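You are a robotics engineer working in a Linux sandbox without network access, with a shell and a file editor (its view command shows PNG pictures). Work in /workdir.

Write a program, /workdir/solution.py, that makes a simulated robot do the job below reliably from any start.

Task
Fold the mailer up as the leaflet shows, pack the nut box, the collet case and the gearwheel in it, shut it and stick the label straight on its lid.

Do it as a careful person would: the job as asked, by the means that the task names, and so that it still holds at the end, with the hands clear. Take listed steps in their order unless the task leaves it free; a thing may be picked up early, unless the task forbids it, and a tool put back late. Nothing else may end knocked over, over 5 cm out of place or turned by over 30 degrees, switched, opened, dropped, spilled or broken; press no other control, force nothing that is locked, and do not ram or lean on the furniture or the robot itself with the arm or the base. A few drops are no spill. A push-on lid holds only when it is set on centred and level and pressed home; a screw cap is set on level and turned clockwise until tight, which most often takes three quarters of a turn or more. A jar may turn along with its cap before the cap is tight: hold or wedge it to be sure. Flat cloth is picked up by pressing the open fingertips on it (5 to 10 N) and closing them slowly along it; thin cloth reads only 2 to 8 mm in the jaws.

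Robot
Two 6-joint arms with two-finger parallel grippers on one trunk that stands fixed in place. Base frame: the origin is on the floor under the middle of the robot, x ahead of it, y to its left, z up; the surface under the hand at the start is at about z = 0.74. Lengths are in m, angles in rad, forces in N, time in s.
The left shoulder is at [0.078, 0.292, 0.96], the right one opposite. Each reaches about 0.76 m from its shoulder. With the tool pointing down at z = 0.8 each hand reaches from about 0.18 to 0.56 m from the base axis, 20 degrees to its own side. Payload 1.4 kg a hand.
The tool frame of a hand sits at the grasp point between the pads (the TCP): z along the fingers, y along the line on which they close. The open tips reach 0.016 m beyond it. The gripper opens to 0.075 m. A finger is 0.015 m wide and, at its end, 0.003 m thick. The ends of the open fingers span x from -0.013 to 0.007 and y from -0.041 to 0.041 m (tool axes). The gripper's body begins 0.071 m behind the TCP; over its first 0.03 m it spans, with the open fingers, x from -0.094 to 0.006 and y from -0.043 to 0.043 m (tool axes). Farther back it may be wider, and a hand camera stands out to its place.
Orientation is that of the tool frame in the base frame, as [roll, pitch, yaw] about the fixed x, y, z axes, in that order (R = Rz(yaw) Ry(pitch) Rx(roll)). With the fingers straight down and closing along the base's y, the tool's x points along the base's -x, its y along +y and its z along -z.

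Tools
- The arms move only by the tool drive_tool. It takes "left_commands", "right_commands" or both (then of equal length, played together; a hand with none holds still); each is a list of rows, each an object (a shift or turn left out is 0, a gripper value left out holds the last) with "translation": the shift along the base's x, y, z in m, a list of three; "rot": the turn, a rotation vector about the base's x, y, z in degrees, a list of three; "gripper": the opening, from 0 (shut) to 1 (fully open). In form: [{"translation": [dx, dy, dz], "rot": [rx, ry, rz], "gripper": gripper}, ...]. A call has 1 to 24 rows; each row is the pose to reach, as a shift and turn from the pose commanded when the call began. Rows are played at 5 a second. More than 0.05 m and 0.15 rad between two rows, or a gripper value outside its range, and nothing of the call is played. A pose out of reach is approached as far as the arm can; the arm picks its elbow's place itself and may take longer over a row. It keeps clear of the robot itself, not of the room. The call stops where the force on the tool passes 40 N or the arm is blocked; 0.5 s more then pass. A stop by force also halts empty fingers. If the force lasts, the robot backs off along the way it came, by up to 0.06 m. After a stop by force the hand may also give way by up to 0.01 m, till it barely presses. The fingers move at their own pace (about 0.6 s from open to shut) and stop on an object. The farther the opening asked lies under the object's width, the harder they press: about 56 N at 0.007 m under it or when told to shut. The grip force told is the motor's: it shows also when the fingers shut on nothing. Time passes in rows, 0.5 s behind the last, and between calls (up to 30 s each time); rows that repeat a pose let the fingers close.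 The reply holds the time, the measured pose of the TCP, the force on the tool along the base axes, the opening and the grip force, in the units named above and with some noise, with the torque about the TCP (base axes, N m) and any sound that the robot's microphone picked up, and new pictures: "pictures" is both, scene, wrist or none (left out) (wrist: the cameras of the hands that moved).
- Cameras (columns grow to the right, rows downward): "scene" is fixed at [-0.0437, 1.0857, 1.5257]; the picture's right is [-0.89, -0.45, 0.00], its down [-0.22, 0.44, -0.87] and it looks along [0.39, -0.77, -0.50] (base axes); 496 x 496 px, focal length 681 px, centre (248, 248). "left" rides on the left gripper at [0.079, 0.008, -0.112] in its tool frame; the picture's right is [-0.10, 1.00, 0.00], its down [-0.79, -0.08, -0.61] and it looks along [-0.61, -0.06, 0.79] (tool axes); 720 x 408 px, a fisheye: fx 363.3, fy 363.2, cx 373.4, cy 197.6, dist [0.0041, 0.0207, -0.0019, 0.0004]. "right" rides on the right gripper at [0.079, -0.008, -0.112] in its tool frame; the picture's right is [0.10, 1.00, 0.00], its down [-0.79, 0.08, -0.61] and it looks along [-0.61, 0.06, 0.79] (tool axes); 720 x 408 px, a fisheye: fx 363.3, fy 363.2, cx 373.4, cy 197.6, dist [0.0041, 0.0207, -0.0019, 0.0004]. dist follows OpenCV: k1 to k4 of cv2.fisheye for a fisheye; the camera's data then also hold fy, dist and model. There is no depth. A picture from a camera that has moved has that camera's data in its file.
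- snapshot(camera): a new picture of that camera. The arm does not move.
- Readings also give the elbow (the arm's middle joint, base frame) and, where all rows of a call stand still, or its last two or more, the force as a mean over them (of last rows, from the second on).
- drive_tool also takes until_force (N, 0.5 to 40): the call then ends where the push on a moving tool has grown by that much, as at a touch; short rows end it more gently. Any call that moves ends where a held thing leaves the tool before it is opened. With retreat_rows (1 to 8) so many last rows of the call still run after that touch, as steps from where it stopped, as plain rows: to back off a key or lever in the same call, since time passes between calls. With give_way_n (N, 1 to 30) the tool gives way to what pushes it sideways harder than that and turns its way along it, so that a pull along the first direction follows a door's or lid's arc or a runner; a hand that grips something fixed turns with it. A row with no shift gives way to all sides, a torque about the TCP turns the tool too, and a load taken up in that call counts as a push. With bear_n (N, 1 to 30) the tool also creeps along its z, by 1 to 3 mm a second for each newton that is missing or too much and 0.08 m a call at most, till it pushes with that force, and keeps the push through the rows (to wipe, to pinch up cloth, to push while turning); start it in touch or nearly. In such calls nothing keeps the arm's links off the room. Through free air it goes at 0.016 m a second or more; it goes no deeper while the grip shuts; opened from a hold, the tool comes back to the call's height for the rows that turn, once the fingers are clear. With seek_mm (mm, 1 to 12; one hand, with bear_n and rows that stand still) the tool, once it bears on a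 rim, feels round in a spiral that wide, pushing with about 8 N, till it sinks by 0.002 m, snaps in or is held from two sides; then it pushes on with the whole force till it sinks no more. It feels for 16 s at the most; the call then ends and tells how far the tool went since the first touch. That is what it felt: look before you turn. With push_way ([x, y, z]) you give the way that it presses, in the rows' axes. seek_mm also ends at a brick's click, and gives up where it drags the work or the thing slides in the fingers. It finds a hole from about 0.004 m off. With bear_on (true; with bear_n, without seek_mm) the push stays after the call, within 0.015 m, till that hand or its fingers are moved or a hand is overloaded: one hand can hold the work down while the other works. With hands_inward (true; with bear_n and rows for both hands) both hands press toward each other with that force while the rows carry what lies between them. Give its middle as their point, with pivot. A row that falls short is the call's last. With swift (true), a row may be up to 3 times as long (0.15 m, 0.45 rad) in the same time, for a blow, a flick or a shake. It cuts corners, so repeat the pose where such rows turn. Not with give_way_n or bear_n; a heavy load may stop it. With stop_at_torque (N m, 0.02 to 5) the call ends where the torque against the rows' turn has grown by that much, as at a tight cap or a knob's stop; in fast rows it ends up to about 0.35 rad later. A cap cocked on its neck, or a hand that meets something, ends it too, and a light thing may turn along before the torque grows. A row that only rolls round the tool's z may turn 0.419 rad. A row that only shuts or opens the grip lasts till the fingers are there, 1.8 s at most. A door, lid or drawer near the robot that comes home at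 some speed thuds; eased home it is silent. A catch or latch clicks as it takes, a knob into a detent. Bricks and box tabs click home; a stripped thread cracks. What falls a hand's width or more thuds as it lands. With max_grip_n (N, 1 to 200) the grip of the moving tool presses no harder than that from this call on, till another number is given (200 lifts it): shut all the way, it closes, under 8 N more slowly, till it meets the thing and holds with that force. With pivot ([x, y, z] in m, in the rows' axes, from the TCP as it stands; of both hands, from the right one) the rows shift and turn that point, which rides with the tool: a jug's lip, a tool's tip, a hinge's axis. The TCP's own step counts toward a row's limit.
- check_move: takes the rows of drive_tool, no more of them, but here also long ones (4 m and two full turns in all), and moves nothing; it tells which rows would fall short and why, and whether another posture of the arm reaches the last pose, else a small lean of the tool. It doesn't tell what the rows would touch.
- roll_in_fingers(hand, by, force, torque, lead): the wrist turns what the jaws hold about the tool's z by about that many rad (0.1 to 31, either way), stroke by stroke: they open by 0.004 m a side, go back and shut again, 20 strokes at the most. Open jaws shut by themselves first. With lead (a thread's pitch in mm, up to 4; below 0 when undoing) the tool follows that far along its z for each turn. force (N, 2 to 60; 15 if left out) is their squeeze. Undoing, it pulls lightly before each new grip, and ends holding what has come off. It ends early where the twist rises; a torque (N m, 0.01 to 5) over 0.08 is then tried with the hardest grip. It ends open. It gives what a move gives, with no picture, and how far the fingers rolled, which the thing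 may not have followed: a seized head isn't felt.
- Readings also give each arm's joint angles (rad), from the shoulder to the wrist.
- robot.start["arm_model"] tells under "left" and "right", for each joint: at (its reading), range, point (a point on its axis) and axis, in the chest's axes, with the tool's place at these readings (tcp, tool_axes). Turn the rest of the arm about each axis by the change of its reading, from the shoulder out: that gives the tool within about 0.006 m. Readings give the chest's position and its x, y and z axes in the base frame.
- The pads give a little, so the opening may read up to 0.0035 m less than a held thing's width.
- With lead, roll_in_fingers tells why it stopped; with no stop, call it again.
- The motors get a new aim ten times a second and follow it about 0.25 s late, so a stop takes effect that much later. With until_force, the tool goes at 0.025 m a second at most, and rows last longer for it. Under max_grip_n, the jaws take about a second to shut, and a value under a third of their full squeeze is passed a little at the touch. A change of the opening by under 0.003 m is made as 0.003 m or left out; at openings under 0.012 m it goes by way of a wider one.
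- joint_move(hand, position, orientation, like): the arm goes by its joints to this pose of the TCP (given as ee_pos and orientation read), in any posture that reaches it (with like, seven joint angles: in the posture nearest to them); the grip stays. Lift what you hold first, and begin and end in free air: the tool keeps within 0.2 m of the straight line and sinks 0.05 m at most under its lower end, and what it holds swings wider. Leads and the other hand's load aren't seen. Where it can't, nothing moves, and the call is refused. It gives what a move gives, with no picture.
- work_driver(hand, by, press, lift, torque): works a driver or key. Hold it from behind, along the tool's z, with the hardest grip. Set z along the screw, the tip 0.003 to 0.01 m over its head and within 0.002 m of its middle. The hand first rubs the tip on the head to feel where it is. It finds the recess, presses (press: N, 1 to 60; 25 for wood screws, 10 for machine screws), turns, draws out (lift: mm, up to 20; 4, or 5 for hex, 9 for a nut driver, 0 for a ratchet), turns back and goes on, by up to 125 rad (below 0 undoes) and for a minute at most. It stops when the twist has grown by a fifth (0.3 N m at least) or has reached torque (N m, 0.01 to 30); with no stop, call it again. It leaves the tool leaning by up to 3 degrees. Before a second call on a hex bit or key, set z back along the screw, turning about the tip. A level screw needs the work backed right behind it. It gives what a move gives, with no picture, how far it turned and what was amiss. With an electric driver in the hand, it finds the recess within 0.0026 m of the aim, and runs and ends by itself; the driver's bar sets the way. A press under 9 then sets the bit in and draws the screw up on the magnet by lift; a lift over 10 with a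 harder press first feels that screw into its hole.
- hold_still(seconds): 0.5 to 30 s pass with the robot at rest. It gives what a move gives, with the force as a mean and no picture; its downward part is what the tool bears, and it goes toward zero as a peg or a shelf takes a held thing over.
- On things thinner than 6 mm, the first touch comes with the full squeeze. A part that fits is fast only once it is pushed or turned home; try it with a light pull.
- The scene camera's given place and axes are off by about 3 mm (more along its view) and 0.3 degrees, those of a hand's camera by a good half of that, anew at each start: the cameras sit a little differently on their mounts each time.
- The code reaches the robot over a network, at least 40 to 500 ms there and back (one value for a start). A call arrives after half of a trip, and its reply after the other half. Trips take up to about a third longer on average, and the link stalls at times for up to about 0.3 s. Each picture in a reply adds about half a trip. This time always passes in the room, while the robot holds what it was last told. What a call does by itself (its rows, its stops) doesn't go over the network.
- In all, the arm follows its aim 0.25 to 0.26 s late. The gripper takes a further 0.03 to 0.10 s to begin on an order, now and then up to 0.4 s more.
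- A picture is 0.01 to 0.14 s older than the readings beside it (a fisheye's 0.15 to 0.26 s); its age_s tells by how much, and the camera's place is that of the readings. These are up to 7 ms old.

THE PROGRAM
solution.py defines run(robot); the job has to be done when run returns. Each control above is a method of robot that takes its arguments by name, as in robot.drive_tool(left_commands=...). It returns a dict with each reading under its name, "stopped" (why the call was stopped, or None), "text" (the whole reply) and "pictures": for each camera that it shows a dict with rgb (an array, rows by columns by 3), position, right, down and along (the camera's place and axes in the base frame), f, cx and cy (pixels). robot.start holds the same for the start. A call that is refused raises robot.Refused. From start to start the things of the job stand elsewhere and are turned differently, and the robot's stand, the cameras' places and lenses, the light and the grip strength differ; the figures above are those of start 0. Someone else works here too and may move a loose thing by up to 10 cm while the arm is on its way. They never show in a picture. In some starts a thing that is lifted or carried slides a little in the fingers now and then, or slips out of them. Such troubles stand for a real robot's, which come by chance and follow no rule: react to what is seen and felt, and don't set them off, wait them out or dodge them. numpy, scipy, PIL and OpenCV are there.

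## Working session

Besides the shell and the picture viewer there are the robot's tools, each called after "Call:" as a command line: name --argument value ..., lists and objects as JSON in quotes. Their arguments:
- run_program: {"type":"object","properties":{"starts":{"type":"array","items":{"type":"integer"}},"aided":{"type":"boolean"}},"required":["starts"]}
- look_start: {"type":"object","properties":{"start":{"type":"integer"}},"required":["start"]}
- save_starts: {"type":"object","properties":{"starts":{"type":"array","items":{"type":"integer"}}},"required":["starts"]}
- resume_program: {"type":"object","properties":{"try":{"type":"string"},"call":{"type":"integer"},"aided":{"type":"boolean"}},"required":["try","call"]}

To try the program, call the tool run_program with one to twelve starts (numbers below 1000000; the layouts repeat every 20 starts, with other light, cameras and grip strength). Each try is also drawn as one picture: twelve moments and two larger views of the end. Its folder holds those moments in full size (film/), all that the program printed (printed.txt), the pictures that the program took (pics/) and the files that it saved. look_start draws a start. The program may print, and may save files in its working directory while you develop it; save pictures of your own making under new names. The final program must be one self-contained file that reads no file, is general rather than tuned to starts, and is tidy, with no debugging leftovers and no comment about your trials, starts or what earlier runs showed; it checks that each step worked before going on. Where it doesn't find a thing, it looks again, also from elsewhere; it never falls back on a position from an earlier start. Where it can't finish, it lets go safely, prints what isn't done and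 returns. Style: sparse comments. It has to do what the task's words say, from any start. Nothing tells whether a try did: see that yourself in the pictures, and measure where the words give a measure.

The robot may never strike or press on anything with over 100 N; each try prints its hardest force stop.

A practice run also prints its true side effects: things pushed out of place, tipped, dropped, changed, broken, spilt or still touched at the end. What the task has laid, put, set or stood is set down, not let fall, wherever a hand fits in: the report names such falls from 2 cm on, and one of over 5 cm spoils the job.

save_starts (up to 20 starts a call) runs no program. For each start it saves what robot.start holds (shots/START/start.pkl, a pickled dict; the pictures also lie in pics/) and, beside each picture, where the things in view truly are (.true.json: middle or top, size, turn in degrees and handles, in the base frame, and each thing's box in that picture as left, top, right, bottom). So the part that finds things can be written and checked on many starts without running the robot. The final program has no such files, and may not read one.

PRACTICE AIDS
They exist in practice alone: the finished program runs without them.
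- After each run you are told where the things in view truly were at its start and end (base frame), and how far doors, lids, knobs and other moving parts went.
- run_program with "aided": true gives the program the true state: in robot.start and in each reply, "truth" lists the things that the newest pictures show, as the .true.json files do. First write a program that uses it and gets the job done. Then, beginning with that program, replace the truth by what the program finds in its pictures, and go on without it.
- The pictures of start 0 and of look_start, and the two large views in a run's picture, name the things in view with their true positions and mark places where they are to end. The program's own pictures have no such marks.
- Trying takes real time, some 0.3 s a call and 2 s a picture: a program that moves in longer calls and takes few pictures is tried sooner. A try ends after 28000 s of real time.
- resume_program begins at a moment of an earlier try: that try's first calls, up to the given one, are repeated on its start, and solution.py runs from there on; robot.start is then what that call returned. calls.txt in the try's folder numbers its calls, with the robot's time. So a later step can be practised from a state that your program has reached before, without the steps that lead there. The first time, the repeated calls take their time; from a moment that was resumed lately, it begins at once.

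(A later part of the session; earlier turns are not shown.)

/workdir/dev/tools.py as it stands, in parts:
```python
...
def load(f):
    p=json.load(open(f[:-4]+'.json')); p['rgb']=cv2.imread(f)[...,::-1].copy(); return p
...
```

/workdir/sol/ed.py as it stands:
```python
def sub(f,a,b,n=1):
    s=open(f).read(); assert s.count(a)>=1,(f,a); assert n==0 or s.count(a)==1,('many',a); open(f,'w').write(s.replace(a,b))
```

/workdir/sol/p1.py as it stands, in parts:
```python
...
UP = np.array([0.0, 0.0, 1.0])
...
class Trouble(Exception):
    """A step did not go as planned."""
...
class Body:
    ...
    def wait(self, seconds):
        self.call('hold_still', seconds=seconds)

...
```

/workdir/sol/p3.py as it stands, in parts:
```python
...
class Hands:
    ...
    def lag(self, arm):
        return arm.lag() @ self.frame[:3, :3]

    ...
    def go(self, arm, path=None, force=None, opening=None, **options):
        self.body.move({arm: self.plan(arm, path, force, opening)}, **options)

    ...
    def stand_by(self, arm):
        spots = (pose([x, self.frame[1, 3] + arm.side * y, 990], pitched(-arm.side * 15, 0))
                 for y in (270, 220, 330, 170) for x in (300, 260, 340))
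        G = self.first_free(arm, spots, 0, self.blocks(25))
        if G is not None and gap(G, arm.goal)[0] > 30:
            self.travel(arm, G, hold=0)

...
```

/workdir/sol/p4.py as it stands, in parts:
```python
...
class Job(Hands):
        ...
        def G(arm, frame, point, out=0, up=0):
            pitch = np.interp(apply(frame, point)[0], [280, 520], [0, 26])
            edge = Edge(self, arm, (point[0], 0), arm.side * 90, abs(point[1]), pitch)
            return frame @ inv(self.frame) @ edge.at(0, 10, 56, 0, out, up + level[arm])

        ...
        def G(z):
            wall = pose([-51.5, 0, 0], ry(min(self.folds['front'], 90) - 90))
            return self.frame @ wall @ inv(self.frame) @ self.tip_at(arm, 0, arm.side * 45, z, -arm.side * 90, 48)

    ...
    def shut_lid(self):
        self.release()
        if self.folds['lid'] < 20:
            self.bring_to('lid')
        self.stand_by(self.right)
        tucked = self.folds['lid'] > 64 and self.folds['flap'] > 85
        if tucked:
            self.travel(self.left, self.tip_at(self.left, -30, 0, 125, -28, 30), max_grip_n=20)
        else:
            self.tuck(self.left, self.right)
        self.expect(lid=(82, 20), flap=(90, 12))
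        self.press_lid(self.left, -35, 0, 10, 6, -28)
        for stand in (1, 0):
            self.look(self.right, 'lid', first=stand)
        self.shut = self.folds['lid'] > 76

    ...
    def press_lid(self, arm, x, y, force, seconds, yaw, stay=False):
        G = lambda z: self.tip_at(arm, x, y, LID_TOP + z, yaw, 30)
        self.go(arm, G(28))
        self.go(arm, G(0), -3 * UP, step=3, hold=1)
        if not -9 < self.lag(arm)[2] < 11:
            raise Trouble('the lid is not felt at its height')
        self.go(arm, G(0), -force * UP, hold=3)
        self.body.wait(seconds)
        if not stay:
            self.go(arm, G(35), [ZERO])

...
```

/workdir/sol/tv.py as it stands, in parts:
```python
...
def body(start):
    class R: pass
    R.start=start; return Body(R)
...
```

```bash
cd /workdir/sol; cat p2.py | sed -n '1,330p'
```

```text
# ---------------------------------------------------------------- pictures

TABLE_TINT = np.array([-0.43, 0, -0.19])


def small_move(v):
    return pose(v[:3], rotv(v[3:]))


def twist(axis, point):
    return np.r_[np.cross(point, axis), axis]


def twists_of(T):
    """Shifts along and turns about the axes of a frame."""
    return [np.r_[a, 0, 0, 0] for a in T[:3, :3].T] + [twist(a, T[:3, 3]) for a in T[:3, :3].T]


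def sample(image, uv):
    uv = uv.astype(np.float32)
    return cv2.remap(image, uv[..., 0], uv[..., 1], cv2.INTER_LINEAR)


def changed(values, index, value):
    return np.r_[values[:index], value, values[index + 1:]]


def climb(score, start, steps, halvings):
    """Pattern search for the best score."""
    x, steps = np.array(start, float), np.array(steps, float)
    best = score(x)
    for _ in range(halvings + 1):
        for _ in range(8):
            before = best
            for i in np.flatnonzero(steps):
                for sign in (1, -1):
                    trial = changed(x, i, x[i] + sign * steps[i])
                    value = score(trial)
                    if value > best:
                        x, best = trial, value
                        break
            if best == before:
                break
        steps /= 2
    return x, best


class View:
    """A picture from a hand camera, with its colour cast taken out and the hands masked."""

    def __init__(self, arm, picture):
        self.arm, self.q, self.reading, self.opening = arm, arm.q, arm.reading, arm.opening
        self.focal, self.centre = np.array([picture['f'], picture['fy']]), np.array([picture['cx'], picture['cy']])
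        self.lens = np.r_[picture['dist'][::-1], 1]
        axes = Rotation.from_matrix(np.transpose([picture['right'], picture['down'], picture['along']])).as_matrix()
        self.mount = inv(arm.reading) @ pose(1e3 * np.array(picture['position']), axes)
        self.slip = np.zeros(6)
        self.place()
        log = np.log(cv2.GaussianBlur(picture['rgb'].astype(np.float32), (0, 0), 0.8) + 4)
        tint = (log - log[..., 1:2])[::4, ::4]
        table = (np.abs(tint - TABLE_TINT).max(2) < 0.17) & (log[::4, ::4, 1] > 3.9)
        if table.sum() > 300:
            arm.cast = np.median(tint[table], 0) - TABLE_TINT + np.percentile(log[::4, ::4, 1][table], 70)
        log -= np.float32(arm.cast)
        self.light, self.red, self.blue = log.mean(2), log[..., 0] - log[..., 1], log[..., 2] - log[..., 1]
        self.card = np.clip(np.minimum((self.red - self.blue - 0.17) / 0.15, (self.red + 0.13) / 0.12), -1, 1)
        solid = lambda mask, size: cv2.morphologyEx(np.uint8(mask), cv2.MORPH_OPEN, np.ones((size, size))) > 0
        self.free = np.float32(~solid((self.light < -0.55) & (np.abs(self.red) < 0.16) & (np.abs(self.blue) < 0.2), 5))
        for hand, margin in ((arm, 1.5), (arm.other, 6)):
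            self.mask_hand(hand, margin)
        red, blue = cv2.blur(self.red, (5, 5)), cv2.blur(self.blue, (5, 5))
        brown = (self.card > -0.5) & ((red < np.interp(self.light, [-1, -0.5], [0, 0.04])) | (blue > -0.8 * red))
        self.clear = self.free * ~solid(brown, 7)
        card = self.card * self.clear - 0.5 * (self.free - self.clear)
        self.coarse = cv2.resize(card, None, fx=1 / 3, fy=1 / 3, interpolation=cv2.INTER_AREA)

    def place(self):
        self.camera = (self.arm.corrected(self.q, self.reading) @ self.mount
                       @ small_move(self.arm.errors[17:]) @ small_move(self.slip))

    def mask_hand(self, hand, margin):
        corners = np.vstack([np.eye(3), -np.eye(3)]) @ self.camera[:3, :3].T
        for part in hand_parts(hand.opening):
            part = part[:12] if hand is self.arm else part[:14]
            P = (apply(hand.pose(), part[:, :3])[:, None] + (part[:, 3, None, None] + margin) * corners).reshape(-1, 3)
            P = P[apply(inv(self.camera), P)[:, 2] > 10]
            if len(P) > 2:
                cv2.fillConvexPoly(self.free, cv2.convexHull(np.int32(self.project(P))), 0)

    def project(self, P):
        Y = (P - self.camera[:3, 3]) @ self.camera[:3, :3]
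        r = np.hypot(Y[..., 0], Y[..., 1]) + 1e-9
        t = np.minimum(np.arctan2(r, Y[..., 2]), 1.6)
        return self.centre + self.focal * Y[..., :2] * (t * np.polyval(self.lens, t * t) / r)[..., None]

    def rays(self, uv):
        xy = (uv - self.centre) / self.focal
        t = r = np.linalg.norm(xy, axis=-1, keepdims=True) + 1e-9
        for _ in range(5):
            t = r / np.polyval(self.lens, t * t)
        return np.concatenate([np.sin(t) * xy / r, np.cos(t)], -1) @ self.camera[:3, :3].T

    def at_height(self, uv, z):
        rays = self.rays(uv)
        return self.camera[:3, 3] + rays * (z - self.camera[2, 3]) / np.minimum(rays[..., 2:], -1e-3)

    def across(self, P, along, outward):
        """For points on edges: their pixels, the edges' normals there, and how twists shift the edges."""
        uv = self.project(P)
        J = np.stack([self.project(P + 0.01 * e) - uv for e in np.eye(3)], 2) / 0.01
        n = np.einsum('nij,nj->ni', J, along)[:, ::-1] * [1, -1]
        n /= np.linalg.norm(n, axis=1, keepdims=True) + 1e-9
        g = np.einsum('ni,nij->nj', n, J)
        sign = np.where((g * outward).sum(1, keepdims=True) < 0, -1, 1)
        return uv, n * sign, np.c_[g, np.cross(P, g)] * sign

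    def profiles(self, image, uv, normals, reach):
        return sample(image, uv[:, None] + np.arange(-reach - 3, reach + 3.1, 0.5)[:, None] * normals[:, None])


def strongest(steps, reach):
    """Where along each profile the step is largest, near ones preferred; also its size and index."""
    places = np.arange(-reach, reach + 0.1, 0.5)
    k = (steps * (1 - 0.4 * (places / reach) ** 2)).argmax(1)
    size = steps[np.arange(len(k)), k]
    weight = np.maximum(steps - 0.6 * size[:, None], 0) * (np.abs(places - places[k, None]) < 2.1) + 1e-9
    return (weight * places).sum(1) / weight.sum(1), size, k


def falls(profiles):
    return (profiles[:, 2:-10] + profiles[:, 4:-8] - profiles[:, 8:-4] - profiles[:, 10:-2]) / 2


# ---------------------------------------------------------------- following the mailer

def edge_samples():
    found = []
    for index, (*_, outline) in enumerate(PANELS.values()):
        turning = np.sign(cv2.contourArea(outline, True))
        for a, b in zip(outline, np.roll(outline, -1, 0)):
            length = np.linalg.norm(b - a)
            t = (b - a) / length
            for u in np.linspace(3, length - 3, int(length / 5.5)) if length > 11 else ():
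                found.append([index, *(a + u * t), CARD / 2, *t, 0, turning * t[1], -turning * t[0], 0])
    found = np.array(found)
    return found[:, 0].astype(int), found[:, 1:4], found[:, 4:7], found[:, 7:]


def panel_map():
    image = np.full((600, 600), -1, np.int16)
    for index, (*_, outline) in enumerate(PANELS.values()):
        cv2.fillPoly(image, [np.int32((outline[:, ::-1] + 300) * 8)], index, shift=3)
    return image


def carries(hinge, name):
    return name is not None and (name == hinge or carries(hinge, PANELS[name][0]))


EDGE_PANEL, EDGE_POINT, EDGE_ALONG, EDGE_OUT = edge_samples()
PANEL_MAP = panel_map()
CARRIED = np.array([[True] * 3 + [carries(hinge, name) for hinge in HINGES] for name in PANELS])
OUTLINES = [np.vstack([np.linspace([*a, CARD / 2], [*b, CARD / 2], 1 + int(np.linalg.norm(b - a) / 30), False)
                       for a, b in zip(outline, np.roll(outline, -1, 0))]) for *_, outline in PANELS.values()]
SLIP_DOUBT = np.r_[[0.7] * 3, [0.002] * 3]
# The outline of a finger's end as its camera sees it: point, direction and outward side.
FINGER_EDGES = np.array([(x, 0.2, 16, 1, 0, 0, 0, -1, 0) for x in (1, -1, -3, -5)]
                        + [(4, 6.87 - 0.185 * z, z, 0, -0.18, 1, 0, 1, 0) for z in (14, 12, 10, 8)]
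                        + [(4, y, 18.3, 0, 1, 0, 0, 0, 1) for y in (1.8, 2.1, 2.4)])


def first_hit(T, origin, rays):
    """Distance to and index of the first panel on each ray."""
    o = np.einsum('kji,kj->ki', T[:, :3, :3], origin - T[:, :3, 3])
    d = rays @ T[:, :3, :3]
    t = (CARD / 2 - o[:, None, 2]) / (d[..., 2] + 1e-12)
    cell = np.clip(o[:, None, :2] + t[..., None] * d[..., :2] + 300.5, 0, 599).astype(int)
    t[(PANEL_MAP[cell[..., 0], cell[..., 1]] != np.arange(len(T))[:, None]) | (t < 0)] = np.inf
    return t.min(0), t.argmin(0)


def index_of(hinge):
    return 3 + HINGES.index(hinge)


class Tracker:
    """A Kalman filter over the mailer's place, its folds and the errors of both arms."""
    SHAPE = 3 + len(HINGES)

    def __init__(self, arms):
        self.doubt = np.diag(np.r_[300, 300, 90, [0.3] * len(HINGES), ARM_DOUBT, ARM_DOUBT] ** 2)
        self.state = np.zeros(len(self.doubt))
        self.slots = dict(zip(arms, np.arange(self.SHAPE, len(self.state)).reshape(2, -1)))
        for arm, slots in self.slots.items():
            arm.errors = self.state[slots[0]:slots[-1] + 1]

    @property
    def frame(self):
        return on_table(*self.state[:3])

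    @property
    def folds(self):
        return dict(zip(HINGES, self.state[3:].tolist()))

    def reset(self, index, value, doubt):
        self.state[index] = value
        self.doubt[index] = self.doubt[:, index] = 0
        self.doubt[index, index] = doubt ** 2

    def expect(self, hinge, angle, doubt):
        self.reset(index_of(hinge), angle, doubt)

    def doubt_of(self, hinge):
        return np.diag(self.doubt)[index_of(hinge)] ** 0.5

    def expect_at(self, frame, mm, degrees):
        for index, (value, doubt) in enumerate(((frame[0, 3], mm), (frame[1, 3], mm), (heading(frame), degrees))):
            self.reset(index, value, doubt)

    def unsettle(self, mm, degrees, folds):
        drift = np.r_[mm, mm, degrees, [folds] * len(HINGES), np.tile(np.r_[[0.001] * 6, [0] * 17], 2)]
        self.doubt += np.diag(drift ** 2)

    @staticmethod
    def panels(shape):
        return np.array(list(unfold(on_table(*shape[:3]), dict(zip(HINGES, shape[3:]))).values()))

    def cover(self, view, shape):
        """How well the mailer in this shape covers what looks like card."""
        P = np.vstack([apply(T, outline) for T, outline in zip(self.panels(shape), OUTLINES)])
        image = np.zeros(view.coarse.shape, np.uint8)
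        for polygon in np.split(np.int32((view.project(P) - 1) / 3 * 16), np.cumsum(list(map(len, OUTLINES)))[:-1]):
            cv2.fillPoly(image, [polygon], 1, shift=4)
        return view.coarse[image > 0].sum()

    def search(self, view, wide):
        """A rough shape from the covered area alone."""
        prior, doubt = self.state[:self.SHAPE].copy(), np.sqrt(np.diag(self.doubt))[:self.SHAPE]
        doubt[:3] = np.maximum(doubt[:3], [60, 60, 20] if wide else 0)
        score = lambda shape: self.cover(view, shape) - 6 * np.log1p(((shape - prior) / doubt) ** 2 / 2).sum()
        shape, loose = prior, 3 + np.flatnonzero(doubt[3:] > 6)
        place = np.r_[np.minimum(doubt[:3], [32, 32, 8]), np.zeros(len(HINGES))]
        for _ in range(2):
            if doubt[0] > 2:
                shape = climb(score, shape, place, 1 + int(math.log2(place[0] / 2)))[0]
            for i in loose:
                angles = np.clip(prior[i] + np.linspace(-3, 3, 25) * doubt[i], -20, 150)
                shape = max([shape, *(changed(shape, i, angle) for angle in angles)], key=score)
        return shape

    def misfolded(self, view, hinges):
        """One of these hinges and an angle for it that explains the picture clearly better, or None."""
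        shape = self.state[:self.SHAPE]
        covered = self.cover(view, shape)
        trials = [(self.cover(view, changed(shape, index_of(hinge), angle)), hinge, angle)
                  for hinge in hinges for angle in range(-10, 141, 10)]
        best, *found = max(trials, default=[covered])
        return found if best > covered + 1.8 * max(covered, 400) ** 0.5 else None

    def measure(self, view, reach):
        """Offsets of the seen edges from the expected ones, their weights, and how the state moves them."""
        T, eye = self.panels(self.state[:self.SHAPE]), view.camera[:3, 3]
        R = T[EDGE_PANEL, :3, :3]
        P, along, out = (np.einsum('nij,nj->ni', R, v) for v in (EDGE_POINT, EDGE_ALONG, EDGE_OUT))
        P += T[EDGE_PANEL, :3, 3]
        distance = np.linalg.norm(P - eye, axis=1)
        sight = (P - eye) / distance[:, None]
        facing, side = (R[:, :, 2] * sight).sum(1), (out * sight).sum(1)
        uv, n, _ = view.across(P, along, out)
        seen = (sample(view.clear, uv[None])[0] > 0.99) & (first_hit(T, eye, sight)[0] > distance - 6)
        rim = P - (np.sign(facing) * np.clip(side / 0.05, -1, 1))[:, None] * R[:, :, 2] * CARD / 2
        behind, which = first_hit(T, eye, view.rays(view.project(rim) + 3 * n))
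        outer = np.isinf(behind)
        seen &= outer | (behind > distance + 8) | (np.abs((T[which, :3, 2] * R[:, :, 2]).sum(1)) < 0.8)
        seen &= np.abs((along * sight).sum(1)) < 0.95
        if not seen.any():
            return np.zeros(0), np.zeros(0), np.zeros((0, len(self.state) + 6)), np.zeros(0, bool)
        outer = outer[seen]
        uv, n, rows = view.across(np.where(outer[:, None], rim[seen], P[seen]), along[seen], out[seen])

        card, clear = (view.profiles(image, uv, n, reach) for image in (view.card, view.clear))
        usable = np.minimum(clear[:, :-12], clear[:, 12:]) > 0.99
        offset, size, _ = strongest(falls(card) * usable, reach)
        light = view.profiles(view.light, uv, n, reach)
        contrast = np.abs(falls(light))
        inner_offset, inner_size, _ = strongest(contrast * usable * (np.minimum(card[:, :-12], card[:, 12:]) > 0), reach)
        offset = np.where(outer, offset, inner_offset)
        weight = np.where(outer, size > 0.8, 0.25 * (inner_size > 0.15))

        shape = [np.r_[1, 0, 0, 0, 0, 0], np.r_[0, 1, 0, 0, 0, 0], twist(UP, T[0, :3, 3]) * math.radians(1)]
        shape += [twist(F[:3, :3] @ PANELS[name][2], apply(F, PANELS[name][1])) * math.radians(1)
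                  for name, F in zip(HINGES, T[1:])]
        arm = view.arm
        points, axes, _ = arm.chain(view.q + arm.offsets(view.q))
        joints = np.c_[np.cross(points, axes), axes]
        errors = np.vstack([joints, joints * (view.q - arm.q0)[:, None], twists_of(pose(arm.points[0]))[:5],
                            twists_of(view.camera)])
        J = np.zeros((len(uv), len(self.state) + 6))
        J[:, :self.SHAPE] = rows @ np.transpose(shape) * CARRIED[EDGE_PANEL[seen]]
        J[:, self.slots[arm]] = -rows @ errors.T
        J[:, -6:] = -rows @ errors[-6:].T
        return offset, weight, J, outer & usable[:, usable.shape[1] // 2] & ((weight > 0) | (light[:, -4] > -0.55))

    def refine(self, view, shape):
        """Fit edges, beginning from a rough shape. Returns the share of the outline that fits."""
        prior = np.r_[self.state, np.zeros(6)]
        known = block_diag(np.linalg.inv(self.doubt), np.diag(SLIP_DOUBT ** -2))
        x = np.r_[shape, self.state[self.SHAPE:], view.slip]
        for reach in (14, 10, 7, 5, 4, 3):
            self.adopt(view, x, self.doubt)
            offsets, weight, J, outer = self.measure(view, reach)
            step = np.zeros(len(x))
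            for _ in range(4):
                w = weight / (1 + ((offsets - J @ step) / (0.3 * reach)) ** 2) ** 2 / (0.5 * reach) ** 2
                H = known + J.T @ (J * w[:, None])
                step = np.linalg.solve(H, J.T @ (w * offsets) + known @ (prior - x))
            x = x + step
        self.adopt(view, x, np.linalg.inv(H)[:-6, :-6])
        good = (weight > 0) & (np.abs(offsets - J @ step) < 2)
        return (good & outer).sum() / (outer.sum() + 10)

    def belief(self, view):
        return np.r_[self.state, view.slip], self.doubt.copy()

    def adopt(self, view, x, doubt):
        self.state[:], view.slip, self.doubt = x[:-6], x[-6:], doubt.copy()
        view.place()
```

```bash
cd /workdir/sol; cat wrap.py | head -120; cat rv.py; ls /workdir/runs | tail -8
```

```text
# ================================================================ dev wrapper
import pickle, sys, traceback, time
NAMES={'front wall':'front','back wall':'back','lid':'lid','tuck flap':'flap'}
for _w in('left','right'): NAMES.update({f'{_w} {a}':f'{_w} {b}' for a,b in(('front ear',)*2,('back ear',)*2,('outer wall','outer'),('wall top','top'),('inner wall','inner'),('lid wing','wing'))})
class Done(BaseException): pass
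LOG=dict(calls=[],sees=[],acts=[],finds=[]); D=dict(n=0,t=0,truth=None,job=None,folds={})
ARMKEYS='q reading opening load command goal force torque contact cast in_step'.split()
def dump_job(job):
    import copy
    d={k:v for k,v in vars(job).items() if k not in('body','left','right','arms','eye','holder','start')}
    return copy.deepcopy(dict(job=d,holder=job.holder and job.holder.name,state=job.eye.state,doubt=job.eye.doubt,clicks=job.body.clicks,arms=[{k:getattr(a,k) for k in ARMKEYS} for a in job.arms]))
def load_job(job,s):
    import copy; s=copy.deepcopy(s)
    vars(job).update(s['job']); job.holder=s['holder'] and getattr(job,s['holder']); job.eye.state[:]=s['state']; job.eye.doubt=s['doubt']; job.body.clicks=s['clicks']
    for a,d in zip(job.arms,s['arms']): vars(a).update(d)
def stack():
    names=[]; f=sys._getframe(2)
    while f and f.f_code.co_name not in('achieve','run'):
        if f.f_code.co_name not in('go','move','play','<lambda>','both','_call','_see','act','_find','<genexpr>'): names.append(f'{f.f_code.co_name}:{f.f_lineno}')
        f=f.f_back
    return names[::-1]
def tfolds(truth): return {NAMES[t['name'][7:]]:t['now'] for t in truth or [] if t['name'][7:] in NAMES and 'now' in t}
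def tframe(truth,name='mailer'):
    m=[t for t in truth or [] if t['name']==name]
    return on_table(1e3*m[0]['centre'][0],1e3*m[0]['centre'][1],m[0]['yaw']+90*(name=='mailer')) if m else None
_real_call,_real_see,_real_find=Body.call,Hands.see,find_thing
def _call(body,tool,**k):
    if tool=='hold_still' and SCENE and k['seconds']>=2 and 'latch' not in ''.join(stack()): _call(body,'snapshot',camera='scene')
    if tool=='drive_tool' and any(w in ''.join(stack()[-2:]) for w in FILM): k['pictures']='scene'
    r=_real_call(body,tool,**k); D['n']+=1; D['t']=r.get('clock',D['t']); D['truth']=r.get('truth') if r.get('pictures') else None; job=D['job']
    LOG['calls'].append(dict(n=D['n'],t=D['t'],tool=tool,where=stack(),stopped=r.get('stopped'),heard=re.findall('heard.*',r['text']),truth=D['truth'],pic=bool(r.get('pictures')),frame=job.frame,moved=[h[0] for h in('left','right') if h+'_commands' in k],
        arms={a.name[0]:dict(goal=a.goal,pose=a.pose(),contact=a.contact,force=a.force,felt=r.get(a.name+'_wrist_force'),opening=a.opening,grip=r.get(a.name+'_gripper_force'),q=a.q) for a in body.arms}))
    if D['t']>TMAX: raise Done
    return r
def _see(job,view,flat=False):
    before=dump_job(job); t=time.process_time(); ok=_real_see(job,view,flat); tf=tfolds(D['truth']); fixed=[]; folds=dict(job.folds)
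    for h,v in tf.items():
        if FIX and abs(job.folds[h]-v)>FIX: job.eye.expect(h,v,2); fixed.append(h)
    job.folds=job.eye.folds
    LOG['sees'].append(dict(n=D['n'],t=D['t'],arm=view.arm.name,flat=flat,before=before,ok=ok,fit=getattr(job.eye,'fit',0),frame=job.frame,folds=folds,doubt=np.sqrt(np.diag(job.eye.doubt)),truth=D['truth'],tf=tf,TF=tframe(D['truth']),fixed=fixed,where=stack(),cpu=time.process_time()-t,state=job.eye.state.copy()))
    return ok
def _find(view,name,h,where,**k):
    T=_real_find(view,name,h,where,**k); LOG['finds'].append(dict(n=D['n'],arm=view.arm.name,name=name,h=h,T=T,true=tframe(D['truth'],name.split('drooping ')[-1]),where=stack(),job=dump_job(D['job']) if T is None or 'label' in name or 'inside' in ''.join(stack()) else None)); return T
Body.call,Hands.see,find_thing=_call,_see,_find
def save(): pickle.dump(LOG,open('log.pkl','wb'))
def begin(robot):
    global CP
    if CP: CP=min(CP,key=lambda c:abs(c['t']-robot.start['clock'])); print('from',CP['run'],CP['n'])
    start=CP['start'] if CP else {k:v for k,v in robot.start.items() if k not in('pictures','truth')}
    class R:
        def __getattr__(s,k): return start if k=='start' else getattr(robot,k)
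    LOG['start']=start; job=D['job']=Job(R())
    if CP: load_job(job,CP['cp']); D['n']=CP['n']; D['t']=CP['t']
    return job
EXP={}
def run(robot):
    job=begin(robot); end='finished'
    if CP and CP['run'] in EXP:
        try: EXP[CP['run']](job)
        except Exception: print(traceback.format_exc()[-400:])
        LOG['end']='exp'; return save()
    try:
        for i,(what,done,action,most) in enumerate(job.steps()):
            if CP and i<CP['step']: continue
            if i>LAST: end='last'; break
            def act():
                e=dict(step=i,what=what,n=D['n'],t=D['t'],cp=dump_job(job),trouble=None); LOG['acts'].append(e); save()
                try: action()
                except (Trouble,robot.Refused) as x:
                    e['trouble']=str(x)[:150]+' @'+'.'.join(f'{f.name}:{f.lineno}' for f in traceback.extract_tb(x.__traceback__)[1:] if f.name not in('go','move','play'))+f' n{D["n"]}'
                    if SCENE: job.body.call('snapshot',camera='scene')
                    raise
            if not job.achieve(done,act,most): end='NOT DONE '+what; break
        else: job.finish()
    except Done: end='time at '+what
    except Exception: end=traceback.format_exc()[-500:]
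    LOG['end']=end; LOG['last']=dump_job(job); save()
    print(f'{end} t{D["t"]:.0f} troubles {sum(bool(a["trouble"]) for a in LOG["acts"])}')
# rv.py RUN:N ... : replays looks and draws them
import sys,json,pickle,glob,time
exec(''.join(open(f'/workdir/sol/p{i}.py').read() for i in(1,2,3,4))); exec(open('/workdir/sol/wrap.py').read().split('_real_call,')[0])
_t=open('/workdir/sol/tv.py').read(); exec(_t[_t.index('def drawview'):_t.index('NAMES=')]); np.set_printoptions(suppress=True,precision=1,linewidth=200)
import rp
CACHE={}
def log(run):
    if run not in CACHE: CACHE.clear(); CACHE[run]=pickle.load(open(f'/workdir/runs/{run}/log.pkl','rb'))
    return CACHE[run]
def num(run,n):
    a=sorted({int(f.split('/')[-1].split('_')[0]) for f in glob.glob(f'/workdir/runs/{run}/pics/*.png')}); b=[c['n'] for c in log(run)['calls'] if c.get('pic',c['truth'] is not None)]
    return a[1:][b.index(n)] if len(a)-1>=len(b) else a[b.index(n)]
def picture(run,n,cam):
    n=num(run,n)
    f=f'/workdir/runs/{run}/pics/{n:03d}_{cam}'; p=json.load(open(f+'.json')); p['rgb']=cv2.imread(f+'.png')[...,::-1].copy(); return p
def restore(run,state):
    class R: start=log(run)['start']
    j=Job(R); load_job(j,state); return j
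def replay(run,e):
    j=restore(run,e['before']); v=View(getattr(j,e['arm']),picture(run,e['n'],e['arm'])); ok=j.see(v,e['flat'])
    return j,v,dict(e,ok=ok,fit=j.eye.fit,frame=j.frame,folds=j.folds)
if __name__=='__main__':
    ims=[]
    for a in sys.argv[1:]:
        run,n=a.split(':'); n=int(n); run=run if 'start' in run else run.replace('_','_start'); e=[e for e in log(run)['sees'] if e['n']==n]
        if e:
            j,v,r=replay(run,e[0]); print(run,rp.seeline(r),' '.join(f'{rp.sh(h)}{x:.0f}' for h,x in e[0]['tf'].items() if abs(x)>3)); ims.append(drawedges(j.eye,v,drawview(j.eye,v,a)))
        else:
            n=min((c['n'] for c in log(run)['calls'] if c['pic']),key=lambda k:abs(k-n)); a+=f'>{n}'
            f=sorted(glob.glob(f'/workdir/runs/{run}/pics/{num(run,n):03d}_*.png'))[0]; im=cv2.imread(f)
            if im.shape[0]==496: im=cv2.resize(im[130:400,60:496] if len(sys.argv)<8 else im[150:360,100:470],(720,408),interpolation=cv2.INTER_CUBIC)
            cv2.putText(im,a,(4,16),0,0.55,(0,255,255),1); ims.append(im)
    if len(ims)>4: ims=[cv2.resize(i,None,fx=.7,fy=.7,interpolation=cv2.INTER_AREA) for i in ims]
    sheet(ims,2 if len(ims)<5 else 3)
132_start206
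132_start207
132_start208
132_start209
132_start210
132_start211
133_start203
134_start203
```

```bash
cd /workdir/sol; export OMP_NUM_THREADS=1 OPENBLAS_NUM_THREADS=1; sed -n '330,454p' p2.py; python3 rp.py 132_203 a 16 18 | cut -c1-220; python3 rp.py 132_203 s | tail -22 | cut -c1-200
```

```text
    def observe(self, view, hinges=()):
        """Update the state from a picture; False if the mailer cannot be made out. These hinges may be far off."""
        before = self.belief(view)
        for wide in (False, True):
            shape = self.search(view, wide)
            if wide:
                self.unsettle(60, 20, 4)
            prior = self.belief(view)
            fit = self.refine(view, shape)
            if found := self.misfolded(view, hinges):
                (hinge, angle), first = found, self.belief(view)
                self.adopt(view, *prior)
                self.expect(hinge, angle, 20)
                second = self.refine(view, changed(first[0][:self.SHAPE], index_of(hinge), angle))
                if second < fit + 0.015:
                    self.adopt(view, *first)
                fit = max(fit, second)
            self.fit = fit
            if fit > 0.6:
                return True
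            self.adopt(view, *before)
        return False

    def find_flat(self, view):
        """The place of the flat blank in a picture from an arm that is not calibrated yet."""
        v, u = np.nonzero(cv2.erode(view.coarse, np.ones((7, 7))) > 0.5)
        P = view.at_height(3.0 * np.c_[u, v], TABLE)
        P = P[(np.abs(P[:, 0] - 450) < 300) & (np.abs(P[:, 1]) < 500)]
        if len(P) < 200:
            return None
        score = lambda place: self.cover(view, np.r_[place, [0] * len(HINGES)])
        starts = [np.r_[np.median(P[:, :2], 0) - 50 * rz(yaw)[:2, 0], yaw] for yaw in range(-60, 61, 30)]
        return on_table(*max((climb(score, start, [32, 32, 8], 3) for start in starts), key=lambda found: found[1])[0])

    def observe_flat(self, view):
        found = self.find_flat(view)
        if found is None:
            return False
        if self.doubt[0, 0] > 100 ** 2:
            self.expect_at(found, 99, 30)
        shift = inv(view.camera) @ self.frame @ inv(found) @ view.camera
        view.slip = np.r_[shift[:3, 3], logr(shift[:3, :3])]
        view.place()
        return self.observe(view)

    def check_mount(self, view):
        """The open fingertips show how the camera truly sits on the hand."""
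        edges = np.vstack([(FINGER_EDGES + np.eye(9)[1] * view.opening / 2) * np.tile([1, s, 1], 3) for s in (1, -1)])
        slots = self.slots[view.arm][17:]
        mount, known = self.state[slots].copy(), np.linalg.inv(self.doubt[np.ix_(slots, slots)])
        for reach in (9, 6, 4, 3):
            view.camera = view.mount @ small_move(mount)
            uv, n, rows = view.across(edges[:, :3], edges[:, 3:6], edges[:, 6:])
            light = view.profiles(np.exp(view.light), uv, n, reach)
            offset, size, _ = strongest(-falls(light) * (light[:, :-12] < 0.65), reach)
            J = -rows @ np.transpose(twists_of(view.camera))
            w = (size > 0.12) / (1 + (offset / reach * 2) ** 2) / 0.8 ** 2
            H = known + J.T @ (J * w[:, None])
            mount += np.linalg.solve(H, J.T @ (w * offset) + known @ (self.state[slots] - mount))
        self.state[slots], self.doubt[np.ix_(slots, slots)] = mount, np.linalg.inv(H)
        view.place()


# ---------------------------------------------------------------- loose things

def prism(outline, *heights):
    return np.array([(x, y, z) for x, y in outline for z in heights])


def rectangle(length, width):
    return [(a * length / 2, b * width / 2) for a in (-1, 0, 1) for b in (-1, 0, 1)]


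SHAPES = {'nut box': prism(rectangle(56, 36), 0, 17), 'collet case': prism(rectangle(59, 37), 0, 10),
          'gearwheel': prism([(19 * cos(a), 19 * sin(a)) for a in range(0, 360, 20)], 8, 12),
          'label': prism(rectangle(85, 60), 0), 'drooping label': prism(rectangle(85, 60), 0) @ ry(24).T}
ITEMS = list(SHAPES)[:3]


def colour_of(view, name, shade):
    """How much each pixel looks like this thing, from -1 to 1; print and small parts are closed over."""
    if name == 'nut box':
        like = (view.blue - view.red - 0.65) / 0.3
    elif name == 'collet case':
        like = np.minimum(view.red + 0.15, cv2.dilate(view.red + view.blue, np.ones((11, 11))) - 0.15) / 0.1
    elif name == 'gearwheel':
        like = np.minimum(np.minimum(view.light + shade + 0.1, view.red + 0.2) / 0.1, (0.4 - view.red + view.blue) / 0.06)
    else:
        like = np.minimum((view.light - 0.15) / 0.15, (0.14 - np.maximum(np.abs(view.red), -view.blue)) / 0.05)
    size = int(np.clip(4800 / (view.camera[2, 3] - TABLE), 17, 45) / (3 if name == 'gearwheel' else 1)) | 1
    disc = cv2.getStructuringElement(cv2.MORPH_ELLIPSE, (size, size))
    return cv2.morphologyEx(np.clip(cv2.medianBlur(like, 3), -1, 1), cv2.MORPH_CLOSE, disc)


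def fill(view, like, P):
    """The summed likeness within the outline of these points, and the outline's area."""
    hull = cv2.convexHull(np.float32(view.project(P)))[:, 0]
    low, high = np.int32(hull.min(0)) - 1, np.int32(hull.max(0)) + 3
    low, high = np.maximum(low, 0), np.minimum(high, like.shape[::-1])
    if (high <= low).any():
        return 0, 1
    mask = np.zeros(4 * (high - low)[::-1], np.uint8)
    cv2.fillConvexPoly(mask, np.int32((hull - low + 0.375) * 64), 255, shift=4)
    mask = cv2.resize(mask, tuple(high - low), interpolation=cv2.INTER_AREA)
    return (mask * like[low[1]:high[1], low[0]:high[0]]).sum() / 255, cv2.contourArea(hull)


def find_thing(view, name, height, where, shade=0):
    """The pose of a thing that lies at this height and at a point that `where` accepts, or None."""
    like, shape = colour_of(view, name, shade) * view.free, SHAPES[name]
    posed = lambda p: pose([p[0], p[1], height], rz(p[2]))
    score = lambda p: fill(view, like, apply(posed(p), shape))[0]
    _, _, stats, centres = cv2.connectedComponentsWithStats(np.uint8(like > 0))
    best, found = 0.6, None
    for area, centre in zip(stats[1:, 4], view.at_height(centres[1:], height + shape[:, 2].mean())):
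        if area < 80 or not where(centre) or not 0.4 < area / fill(view, like, apply(posed(centre), shape))[1] < 1.8:
            continue
        starts = [np.r_[centre[:2], yaw] for yaw in (range(-60, 91, 30) if name != 'gearwheel' else [0])]
        place, inside = climb(score, max(starts, key=score), [4, 4, 8 * (name != 'gearwheel')], 4)
        size = fill(view, like, apply(posed(place), shape))[1]
        spill = fill(view, np.maximum(like, 0), apply(posed(place), 1.5 * shape))[0] - inside
        if (inside - 0.5 * spill) / size > best:
            best, found = (inside - 0.5 * spill) / size, posed(place)
    return found
== 132_start203 NOT DONE shutting the lid t1876
16@658  !!INJECTED @shut_lid:1914.tuck:1938 n667 | 16@679 lid44^63 flap67 !!INJECTED @shut_lid:1914.tuck:1952 n693 | 16@707 lid38^67 flap90 | 16@731 lid39^67 flap85
== 132_start203 NOT DONE shutting the lid t1876
63 n335r 0.90 (-0,10,1) Rw 18/10; n352r 0.89 (2,11,1) Rw 17/10; n370l 0.94 (-0,13,1) Rw 17/6; n382l 0.94 (1,13,1) Rw 16/6; n395l 0.95 (-0,13,1) Rw 15/6; n397l 0.92 (0,13,2) Rw 15/6; n399l 0.96 (1,13,2
```

```bash
cd /workdir/sol; export OMP_NUM_THREADS=1 OPENBLAS_NUM_THREADS=1; python3 - <<'E'
import pickle
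L=pickle.load(open('/workdir/runs/132_start203/log.pkl','rb'))
for e in L['sees'][-10:]:
    print(e['n'],e['arm'],e['where'][-3:],round(e['fit'],2),'lid %.0f/%.0f flap %.0f/%.0f'%(e['folds']['lid'],e['tf'].get('lid',-99),e['folds']['flap'],e['tf'].get('flap',-99)))
E
```

```text
642 right ['fold_wing:1890', 'look:1051'] 0.9 lid 1/-1 flap 72/-99
658 right ['fold_wing:1903', 'look:1051'] 0.93 lid -1/-1 flap 73/-99
676 right ['start_afresh:1290', 'look:1051'] 0.7 lid 19/2 flap 80/72
679 left ['start_afresh:1290', 'look:1051'] 0.83 lid 19/2 flap 80/72
704 right ['start_afresh:1290', 'look:1051'] 0.85 lid 44/44 flap 67/67
707 left ['start_afresh:1290', 'look:1051'] 0.81 lid 43/44 flap 68/67
729 right ['shut_lid:1918', 'look:1051'] 0.9 lid 36/38 flap 90/90
731 right ['shut_lid:1918', 'look:1051'] 0.86 lid 37/38 flap 90/90
754 right ['shut_lid:1918', 'look:1051'] 0.81 lid 86/39 flap 87/86
756 right ['shut_lid:1918', 'look:1051'] 0.87 lid 39/39 flap 87/85
```

```bash
cd /workdir/sol; mkdir -p old/e; cp p?.py old/e/; python3 - <<'E'
from ed import sub
sub('p4.py',"""        self.press_lid(self.left, -35, 0, 10, 6, -28)
        for stand in (1, 0):""","""        self.press_lid(self.left, -35, 0, 10, 6, -28)
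        self.stand_by(self.left)
        for stand in (1, 0):""")
sub('p4.py',"""        self.go(arm, G(0), -3 * UP, step=3, hold=1)
        if not -9 < self.lag(arm)[2] < 11:
            raise Trouble('the lid is not felt at its height')
        self.go(arm, G(0), -force * UP, hold=3)
        self.body.wait(seconds)""","""        for push, hold, sink in ((3, 1, 11), (force, 3, 26)):
            self.go(arm, G(0), -push * UP, step=3, hold=hold)
            if not -9 < self.lag(arm)[2] < sink:
                raise Trouble('the lid is not felt at its height')
        self.body.wait(seconds)""")
E
sed -n '300,575p' p4.py
```

```text
            edge = Edge(self, arm, (point[0], 0), arm.side * 90, abs(point[1]), pitch)
            return frame @ inv(self.frame) @ edge.at(0, 10, 56, 0, out, up + level[arm])

        def both(stations, squeeze, down, **options):
            line = stations[-1][0][:3, :3] @ (points[self.right] - points[self.left])
            self.body.move({arm: ([G(arm, frame, points[arm], *rest) for frame, *rest in stations],
                                  arm.side * squeeze * line / np.linalg.norm(line) - down * UP, None)
                            for arm in self.arms}, **options)

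        for arm in self.arms:
            self.stand_by(arm)
        blocks, here, choices, level = self.blocks(8, ('table', 'mailer')), self.frame, [], dict.fromkeys(self.arms, 0)
        via = self.way_round(spot)
        for share in (1, 0.5, 0):
            end = between(via, spot, share)
            rated = [[(max(self.tightness(arm, [G(arm, frame, point, 8) for frame in (here, via, end)], 56, blocks),
                           self.bench[0, 3] + BENCH_EDGE + 20 - apply(here, point)[0],
                           (point[0] < -50) * (self.folds['front'] + self.folds[arm.name + ' front ear'] - 8)), point)
                      for point in np.array(SLIDE_POINTS) * [1, arm.side, 1]] for arm in self.arms]
            choices += [(max(a, b, 0) + abs(p[0] - q[0]) / 30 + (p[1] - q[1]) / 100 - 6 * share, end, p, q)
                        for a, p in rated[0] for b, q in rated[1] if abs(p[0] - q[0]) < 0.35 * (p[1] - q[1])]
        _, spot, *points = min(choices, key=lambda choice: choice[0])
        points = dict(zip(self.arms, points))
        for arm in self.arms:
            self.travel(arm, G(arm, here, points[arm], wide, 35), 56, hold=0, max_grip_n=40)
        both([(here, wide, 6)], 0, 0, hold=1)
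        both([(here, wide)], 0, 4, hold=1, step=1)
        level = {arm: -np.clip(arm.lag()[2], -7, 7) for arm in self.arms}
        both([(here, 4), (here, 0)], 4.5, 3, hold=2, step=2)
        if self.lag(self.left)[1] - self.lag(self.right)[1] > 20:  # a fingertip has gone over the edge
            spot = here
        else:
            both([(via, 0), (spot, 0)], 4.5, 2.5, hold=3, step=5, turn=1.5)
        self.eye.expect_at(spot, 15, 6)
        both([(spot, 0)], 0, 0, hold=2)
        both([(spot, 8, 4), (spot, 12, 40)], 0, 0, step=10)
        self.frame = spot
        self.stand_by(self.left)
        return self.right

    def hold_front(self, arm, spot):
        """Pinch the front wall from the side, carry the mailer to this spot and hold it down there."""
        def G(z):
            wall = pose([-51.5, 0, 0], ry(min(self.folds['front'], 90) - 90))
            return self.frame @ wall @ inv(self.frame) @ self.tip_at(arm, 0, arm.side * 45, z, -arm.side * 90, 48)

        if self.holds_at(arm, G(50)):
            return
        self.release()
        self.travel(arm, back(G(85), 20), 40, hold=0, max_grip_n=22)
        self.go(arm, [back(G(70), 10), G(50)], hold=2, step=15)
        self.pinch(arm, 22)
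        grip = inv(self.frame) @ G(52)
        try:
            self.go(arm, spot @ grip, hold=3, step=10, turn=3)
        finally:
            self.eye.expect_at(arm.goal @ inv(grip), 8, 4)
            self.frame = self.eye.frame
        if np.linalg.norm(self.lag(arm)[:2]) > 3:
            self.go(arm, force=np.clip(0.2 * self.lag(arm), -2, 2) * [1, 1, 0], hold=3)
        self.go(arm, G(50), -(8 if len(self.latched) == 6 else 1) * UP, hold=3)
        self.take_hold(arm, (-51.5, arm.side * 45))

    # Front and back wall

    def raise_front(self):
        self.bring_to('front')
        arm, start, ear = self.right, self.folds['front'], self.folds['right front ear']
        if start < 5:
            self.press(self.left, 15, 10, -82, 42, roll=-16)
            if ear < 5 or self.attempt % 3 == 2:
                self.pry(arm, (-78, -80), -90, 48, 28, 7)  # lets the fingertip under the ear's edge
            self.expect(front=(10, 7), right_front_ear=(12, 9))
            self.pry(arm, (-51.5, -108), 180, 62, 36, 6.5, 1.7, -4)
        else:
            self.press(self.left, 20, 68, -86, 40, roll=-8)
            if start > 45 and ear > 4:
                self.expect(front=(42, 10), right_front_ear=(1, 4))
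                self.flatten_ear(arm, start)
            else:
                self.expect(front=(78, 28), left_front_ear=(-8, 8), right_front_ear=(-2, 12))
                self.push_front(arm, start)
        self.look(arm, 'front', first=1)

    def flatten_ear(self, arm, wall):
        """A creased ear props the front wall on the side panel, so it is pushed back."""
        def G(ear):
            T = unfold(pose(), {'front': wall, 'right front ear': ear})['right front ear']
            return self.place(arm, apply(T, [-70, -126, CARD]) + [3, 0, 0], pitched(90, 10), [4, 0, 16])

        self.travel(arm, back(G(45), 0, 55), hold=0, max_grip_n=20)
        self.go(arm, G(45), hold=1, step=15)
        self.go(arm, [G(20), G(-12)], (-5, 0, -1), hold=2, step=5)
        self.body.wait(4)
        self.go(arm, [G(30), back(G(30), 0, 55)], [ZERO])

    def push_front(self, arm, start):
        edge, depth = Edge(self, arm, (-51.5, -48), 180, 65, 26), min(65 * sin(start), 22)
        G = lambda angle, out=0, up=0: edge.at(angle, 8, 60, depth, out, up)
        down = -2.5 * UP * (start < 12)
        self.travel(arm, G(start, 14, depth + 20), 60, hold=0, max_grip_n=40)
        self.go(arm, G(start, 12), down, hold=1, step=6)
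        self.go(arm, G(start), edge.force(0, 3.5 + 2 * cos(start)) + down / 2, hold=2)
        angles = np.linspace(start, 78, int((78 - start) / 5) + 2)[1:]
        self.go(arm, [G(a) for a in angles], [edge.force(a / 2, 3.5 * cos(a) + 2.5, 1) for a in angles], hold=1)
        face = lambda angle, up=0: edge.at(angle, 8, 60, up=up, inset=13)
        self.overfold(arm, lambda a: (face(a), edge.way(min(a, 138) + 90)), [90, 110, 120, 132, 140, 147])
        self.go(arm, [face(a) for a in (110, 85, 68)], [ZERO], hold=2)
        self.go(arm, face(68, 70))

    def raise_back(self):
        self.bring_to('back')
        if self.folds['back'] >= 28:
            self.push_back()
        elif self.folds['right wing'] >= 7:
            self.lift_back()
        else:
            self.stand_by(self.right)
            self.press(self.left, 150, 18, -70, 32)
            self.expect(right_wing=(14, 10))
            self.pry(self.right, (178, -72.5), -90, 55.5, 40, 8)
        self.look(self.right, 'back', 'lid', 'right wing')

    def lift_back(self):
        """Use the right wing as a handle to lift the lid and the back wall."""
        arm, start = self.right, min(self.folds['right wing'], 45)
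        self.press(self.left, 150, 18, -70, 32)
        self.expect(right_wing=(10, 18))
        edge, depth = Edge(self, arm, (178, -72.5), -90, 55.5, 14), min(55.5 * sin(start) + 1.5, 25)
        self.travel(arm, edge.at(start, 12, 54, depth, 12, 35), 54, hold=0, max_grip_n=7)
        self.go(arm, edge.at(start, 12, 54, depth, 10, 5), hold=1)
        self.go(arm, edge.at(start, 12, 54, depth, 10), -3 * UP, hold=1, step=1.5)
        self.go(arm, edge.at(start, 12, 54, depth), edge.force(0, 5) - 2 * UP, hold=2)
        angles = np.linspace(start, 55, 9)[1:]
        self.go(arm, [edge.at(a, np.interp(a, [20, 55], [12, 35]), 54, np.interp(a, [30, 55], [depth, 20])) for a in angles],
                [edge.force(a / 2, np.interp(a, [10, 40], [5, 2]), 0.7) for a in angles], hold=1)
        openings = [54, 41, 28, 17, 6]
        self.go(arm, [edge.at(55, 35, opening, 20, up=1) for opening in openings], [ZERO], openings)
        self.pinch(arm, 7)
        self.press(self.left, -3, 45, -90, 35, 18)
        self.expect(back=(38, 16), lid=(0, 4), right_back_ear=(0, 4), left_back_ear=(0, 4))

        def G(wall, wing, skew):
            along = np.array([-sin(skew), cos(skew), 0])
            T = unfold(pose(), {'back': wall, 'right wing': wing})['right wing']
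            return self.place(arm, apply(T, [177, -116, 1.5]), T[:3, :3] @ np.c_[np.cross(UP, along), UP, along], [-3, 0, 8])

        angles = [2, 5, 8, 12, 16, 20, *range(25, 66, 5), *range(68, 89, 4)]
        self.go(arm, [G(a, np.interp(a, [0, 55, 88], [55, 42, 8]), np.interp(a, [0, 88], [-14, 44])) for a in angles],
                [(1 + a / 100) * np.array([-sin(a), 0, cos(a)]) for a in angles], hold=1)
        self.go(arm, G(88, -3, 44), hold=2, max_grip_n=20)
        self.body.wait(5)
        self.go(arm, [G(80, -3, 44), G(72, 0, 44), G(66, 3, 42)], [ZERO], hold=1)
        self.go(arm, opening=60, hold=2)
        self.go(arm, back(arm.goal, 50))

    def push_back(self):
        """Hook the flap's edge, draw the lid over and stroke down it to the back wall."""
        arm = self.right
        self.press(self.left, 0, 188, -90, 38, 20)
        x, _, z = apply(unfold(pose(), self.folds)['flap'], [273.5, 0, 1.5]) - [51.5, 0, 1.5]
        start, reach = math.degrees(math.atan2(z, x)), math.hypot(x, z)
        self.expect(back=(80, 16), lid=(4, 6), flap=(2, 5), right_back_ear=(0, 5), left_back_ear=(0, 5))
        way = lambda a: np.array([cos(a), 0, sin(a)])

        def G(radius, angle, yaw=0, pitch=0, depth=0):
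            return self.place(arm, [51.5, 5, 1.5] + radius * way(angle), pitched(yaw, pitch), [4, 0, 16 - depth])

        self.travel(arm, G(reach + 23, start + 5, 20, 30), hold=0, max_grip_n=20)
        self.go(arm, G(reach + 18, start, 20, np.interp(start, [40, 75], [34, 22]), 28), hold=1)
        angles = np.linspace(start, 100, 9)
        self.go(arm, [G(reach - (a - start) / 20, a, 20 - (a - start) / 4, np.interp(a, [40, 75, 100], [32, 20, 4]), 28)
                      for a in angles], [0.9 * way(a + 90) - np.interp(a, [50, 80], [1, 0]) * way(a) for a in angles], hold=1)
        stroke = (192, 110), (150, 108), (105, 112), (97, 125), (75, 122), (57, 120)
        self.go(arm, [G(*station) for station in stroke], [1.8 * way(210)], step=12, hold=1)
        self.overfold(arm, lambda a: (G(55, a), way(a + 90)), [125, 130, 136, 142])
        self.go(arm, [G(58, 115), G(65, 95), G(90, 80), G(130, 70, 0, 5), G(190, 66, 0, 15), G(250, 68, 10, 25)],
                [ZERO], step=20)

    # Ears and sides

    def hold_for(self, arm):
        """The other hand holds the mailer down while this one works on its side."""
        self.bring_to(arm.name)
        if arm is self.right:
            return self.press(self.left, -8, 55, -90, 38, 20)
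        G = lambda z: self.place(self.right, [-24, -80, z], pitched(0, 41), RAIL)
        if not self.holds_at(self.right, G(68)):
            self.release()
            self.travel(self.right, back(G(110), 40), 30, hold=0, max_grip_n=22)
            self.go(self.right, [G(100), G(74)], hold=1, step=15)
            self.go(self.right, G(69), -4 * UP, step=1)
            self.pinch(self.right, 22)
            self.right.torque = self.frame[:3, :3] @ [-700, 0, 0]
            self.go(self.right, G(68), (2, 0, -20), hold=5)
            self.take_hold(self.right, (-10, -80))

    def fold_ear(self, arm, wall):
        self.hold_for(arm)
        ear, end = f'{arm.name} {wall} ear', 1 if wall == 'back' else -1
        start, standing = self.folds[ear], self.folds[wall]
        self.eye.expect(ear, 80, 28)
        self.eye.expect(wall, standing, 1 if self.latched else 9)

        def path(angle, gap=0):
            if wall == 'front':
                R = leaning(arm.side, np.interp(angle, [0, 60], [115, 92]), 87, 45)
            else:
                R = leaning(arm.side, *(np.interp(angle, [-8, 20, 50, 90, 120, 143], values) for values in (
                    [45, 28, 2, -35, -42, -60], [90, 80, 70, 55, 56, 50], [38, 50, 52, 52, 53, 48])))
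            # The finger's friction draws the back wall upright as long as it slides downward.
            x = 51.5 + np.interp(angle, [45, 140], [33, 21] if wall == 'back' else [13, 17])
            folds = {ear: angle, wall: np.interp(angle, [0, 35], [standing, 90])}
            return self.touch(arm, ear, end * x, arm.side * (119, 112, 107)[self.attempt % 3], R, folds, gap)

        G = path(start, 10)[0]
        self.travel(arm, back(G, 40, 15), hold=0, max_grip_n=20)
        self.go(arm, G, hold=1, step=15)
        angles = [start] + [a for a in (10, 20, 30, 45, 60, 75, 90, 105, 120, 130, 143) if a > start + 3]
        self.go(arm, [path(a)[0] for a in angles], [path(a)[1] * (0.7 + a / 150) for a in angles], step=8, hold=1)
        self.body.wait(7)
        self.go(arm, [path(a)[0] for a in (120, 100, 80, 68)] + [path(64, 4)[0]], [ZERO], step=20)
        self.go(arm, back(arm.goal, 50, 30))
        self.look(arm, ear, wall)

    def stand_wall(self, arm, wall):
        """Nudge a wall upright; the friction in its crease keeps it there."""
        end, start = 1 if wall == 'back' else -1, self.folds[wall]
        R = leaning(arm.side, 5, 90, 30) if wall == 'back' else leaning(arm.side, 100, 87, 40)
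        spot = (arm.name + ' wing', 148, arm.side * 88) if wall == 'back' else (wall, -83.5, arm.side * 70)
        G = lambda angle, gap=0: self.touch(arm, *spot, R, {wall: angle}, gap)[0]
        beside = self.shifted(G(start, 12), 0, arm.side * 50, 10)
        self.travel(arm, beside, hold=0)
        self.go(arm, G(start, 12), hold=1)
        self.go(arm, [G(start), G(94)], (-1.5 * end, 0, 0), hold=3, step=6)
        self.go(arm, [G(start, 12), beside], [ZERO])
        self.eye.expect(wall, 82, 8)

    def fold_side(self, arm):
        """One action toward a latched side: crease the inner wall, then the outer one, then roll it over."""
        self.hold_for(arm)
        name, s = arm.name, arm.side
        outer, inner = self.folds[name + ' outer'], self.folds[name + ' inner'] + self.folds[name + ' top']
        slanting = [wall for wall in ('back', 'front') if self.folds[wall] < (80 if inner < 8 or outer >= 36 else 68)]
        if slanting and self.nudges < 2 + (outer >= 36) + self.failures:
            self.nudges += 1
            for wall in slanting:
                self.stand_wall(arm, wall)
        elif inner < 8:
            self.eye.expect(name + ' inner', 20, 12)
            self.pry(arm, (-33, s * 153.5), s * 90, 64.6, 50, 8)
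        elif inner < 84 and outer < 8:
            self.eye.expect(name + ' inner', 88, 28)
            self.eye.expect(name + ' top', 5, 2)
            self.swing(arm, (-25, s * 155.1), 63, inner + 1, 170, lambda a: np.interp(a, [90, 150], [25, 10]), 1.2, 18, 6)
        elif outer < 8:
            self.eye.expect(name + ' outer', 20, 12)
            self.swing(arm, (-28, s * 83.2), 72.5, 1, 52, lambda a: 18, 2.5, 22, 2)
        elif outer < 36:
            self.eye.expect(name + ' outer', 50, 14)
            self.swing(arm, (-28, s * 83.2), 72.5, outer + 1, 92, lambda a: 25, 2.5, 24, 6)
        else:
            self.eye.expect(name + ' outer', 55, 14)
            self.eye.expect(name + ' inner', 92, 10)
            self.eye.expect(name + ' top', 15, 12)
            self.roll_over(arm, outer, min(inner, 102))
            self.latch(arm)
        self.look(arm, name + ' outer', name + ' inner')

    def roll_over(self, arm, outer, rolled):
        """Straddle the side with the open fingers, stand it up and roll the inner wall down."""
        name, s = arm.name, arm.side
        least = 5 if self.latched else 0  # leans the wrist away from the one that holds the other side

        def station(outer, rolled, roll=None, opening=None):
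            T = unfold(pose(), side_folds(name, outer, rolled))
```

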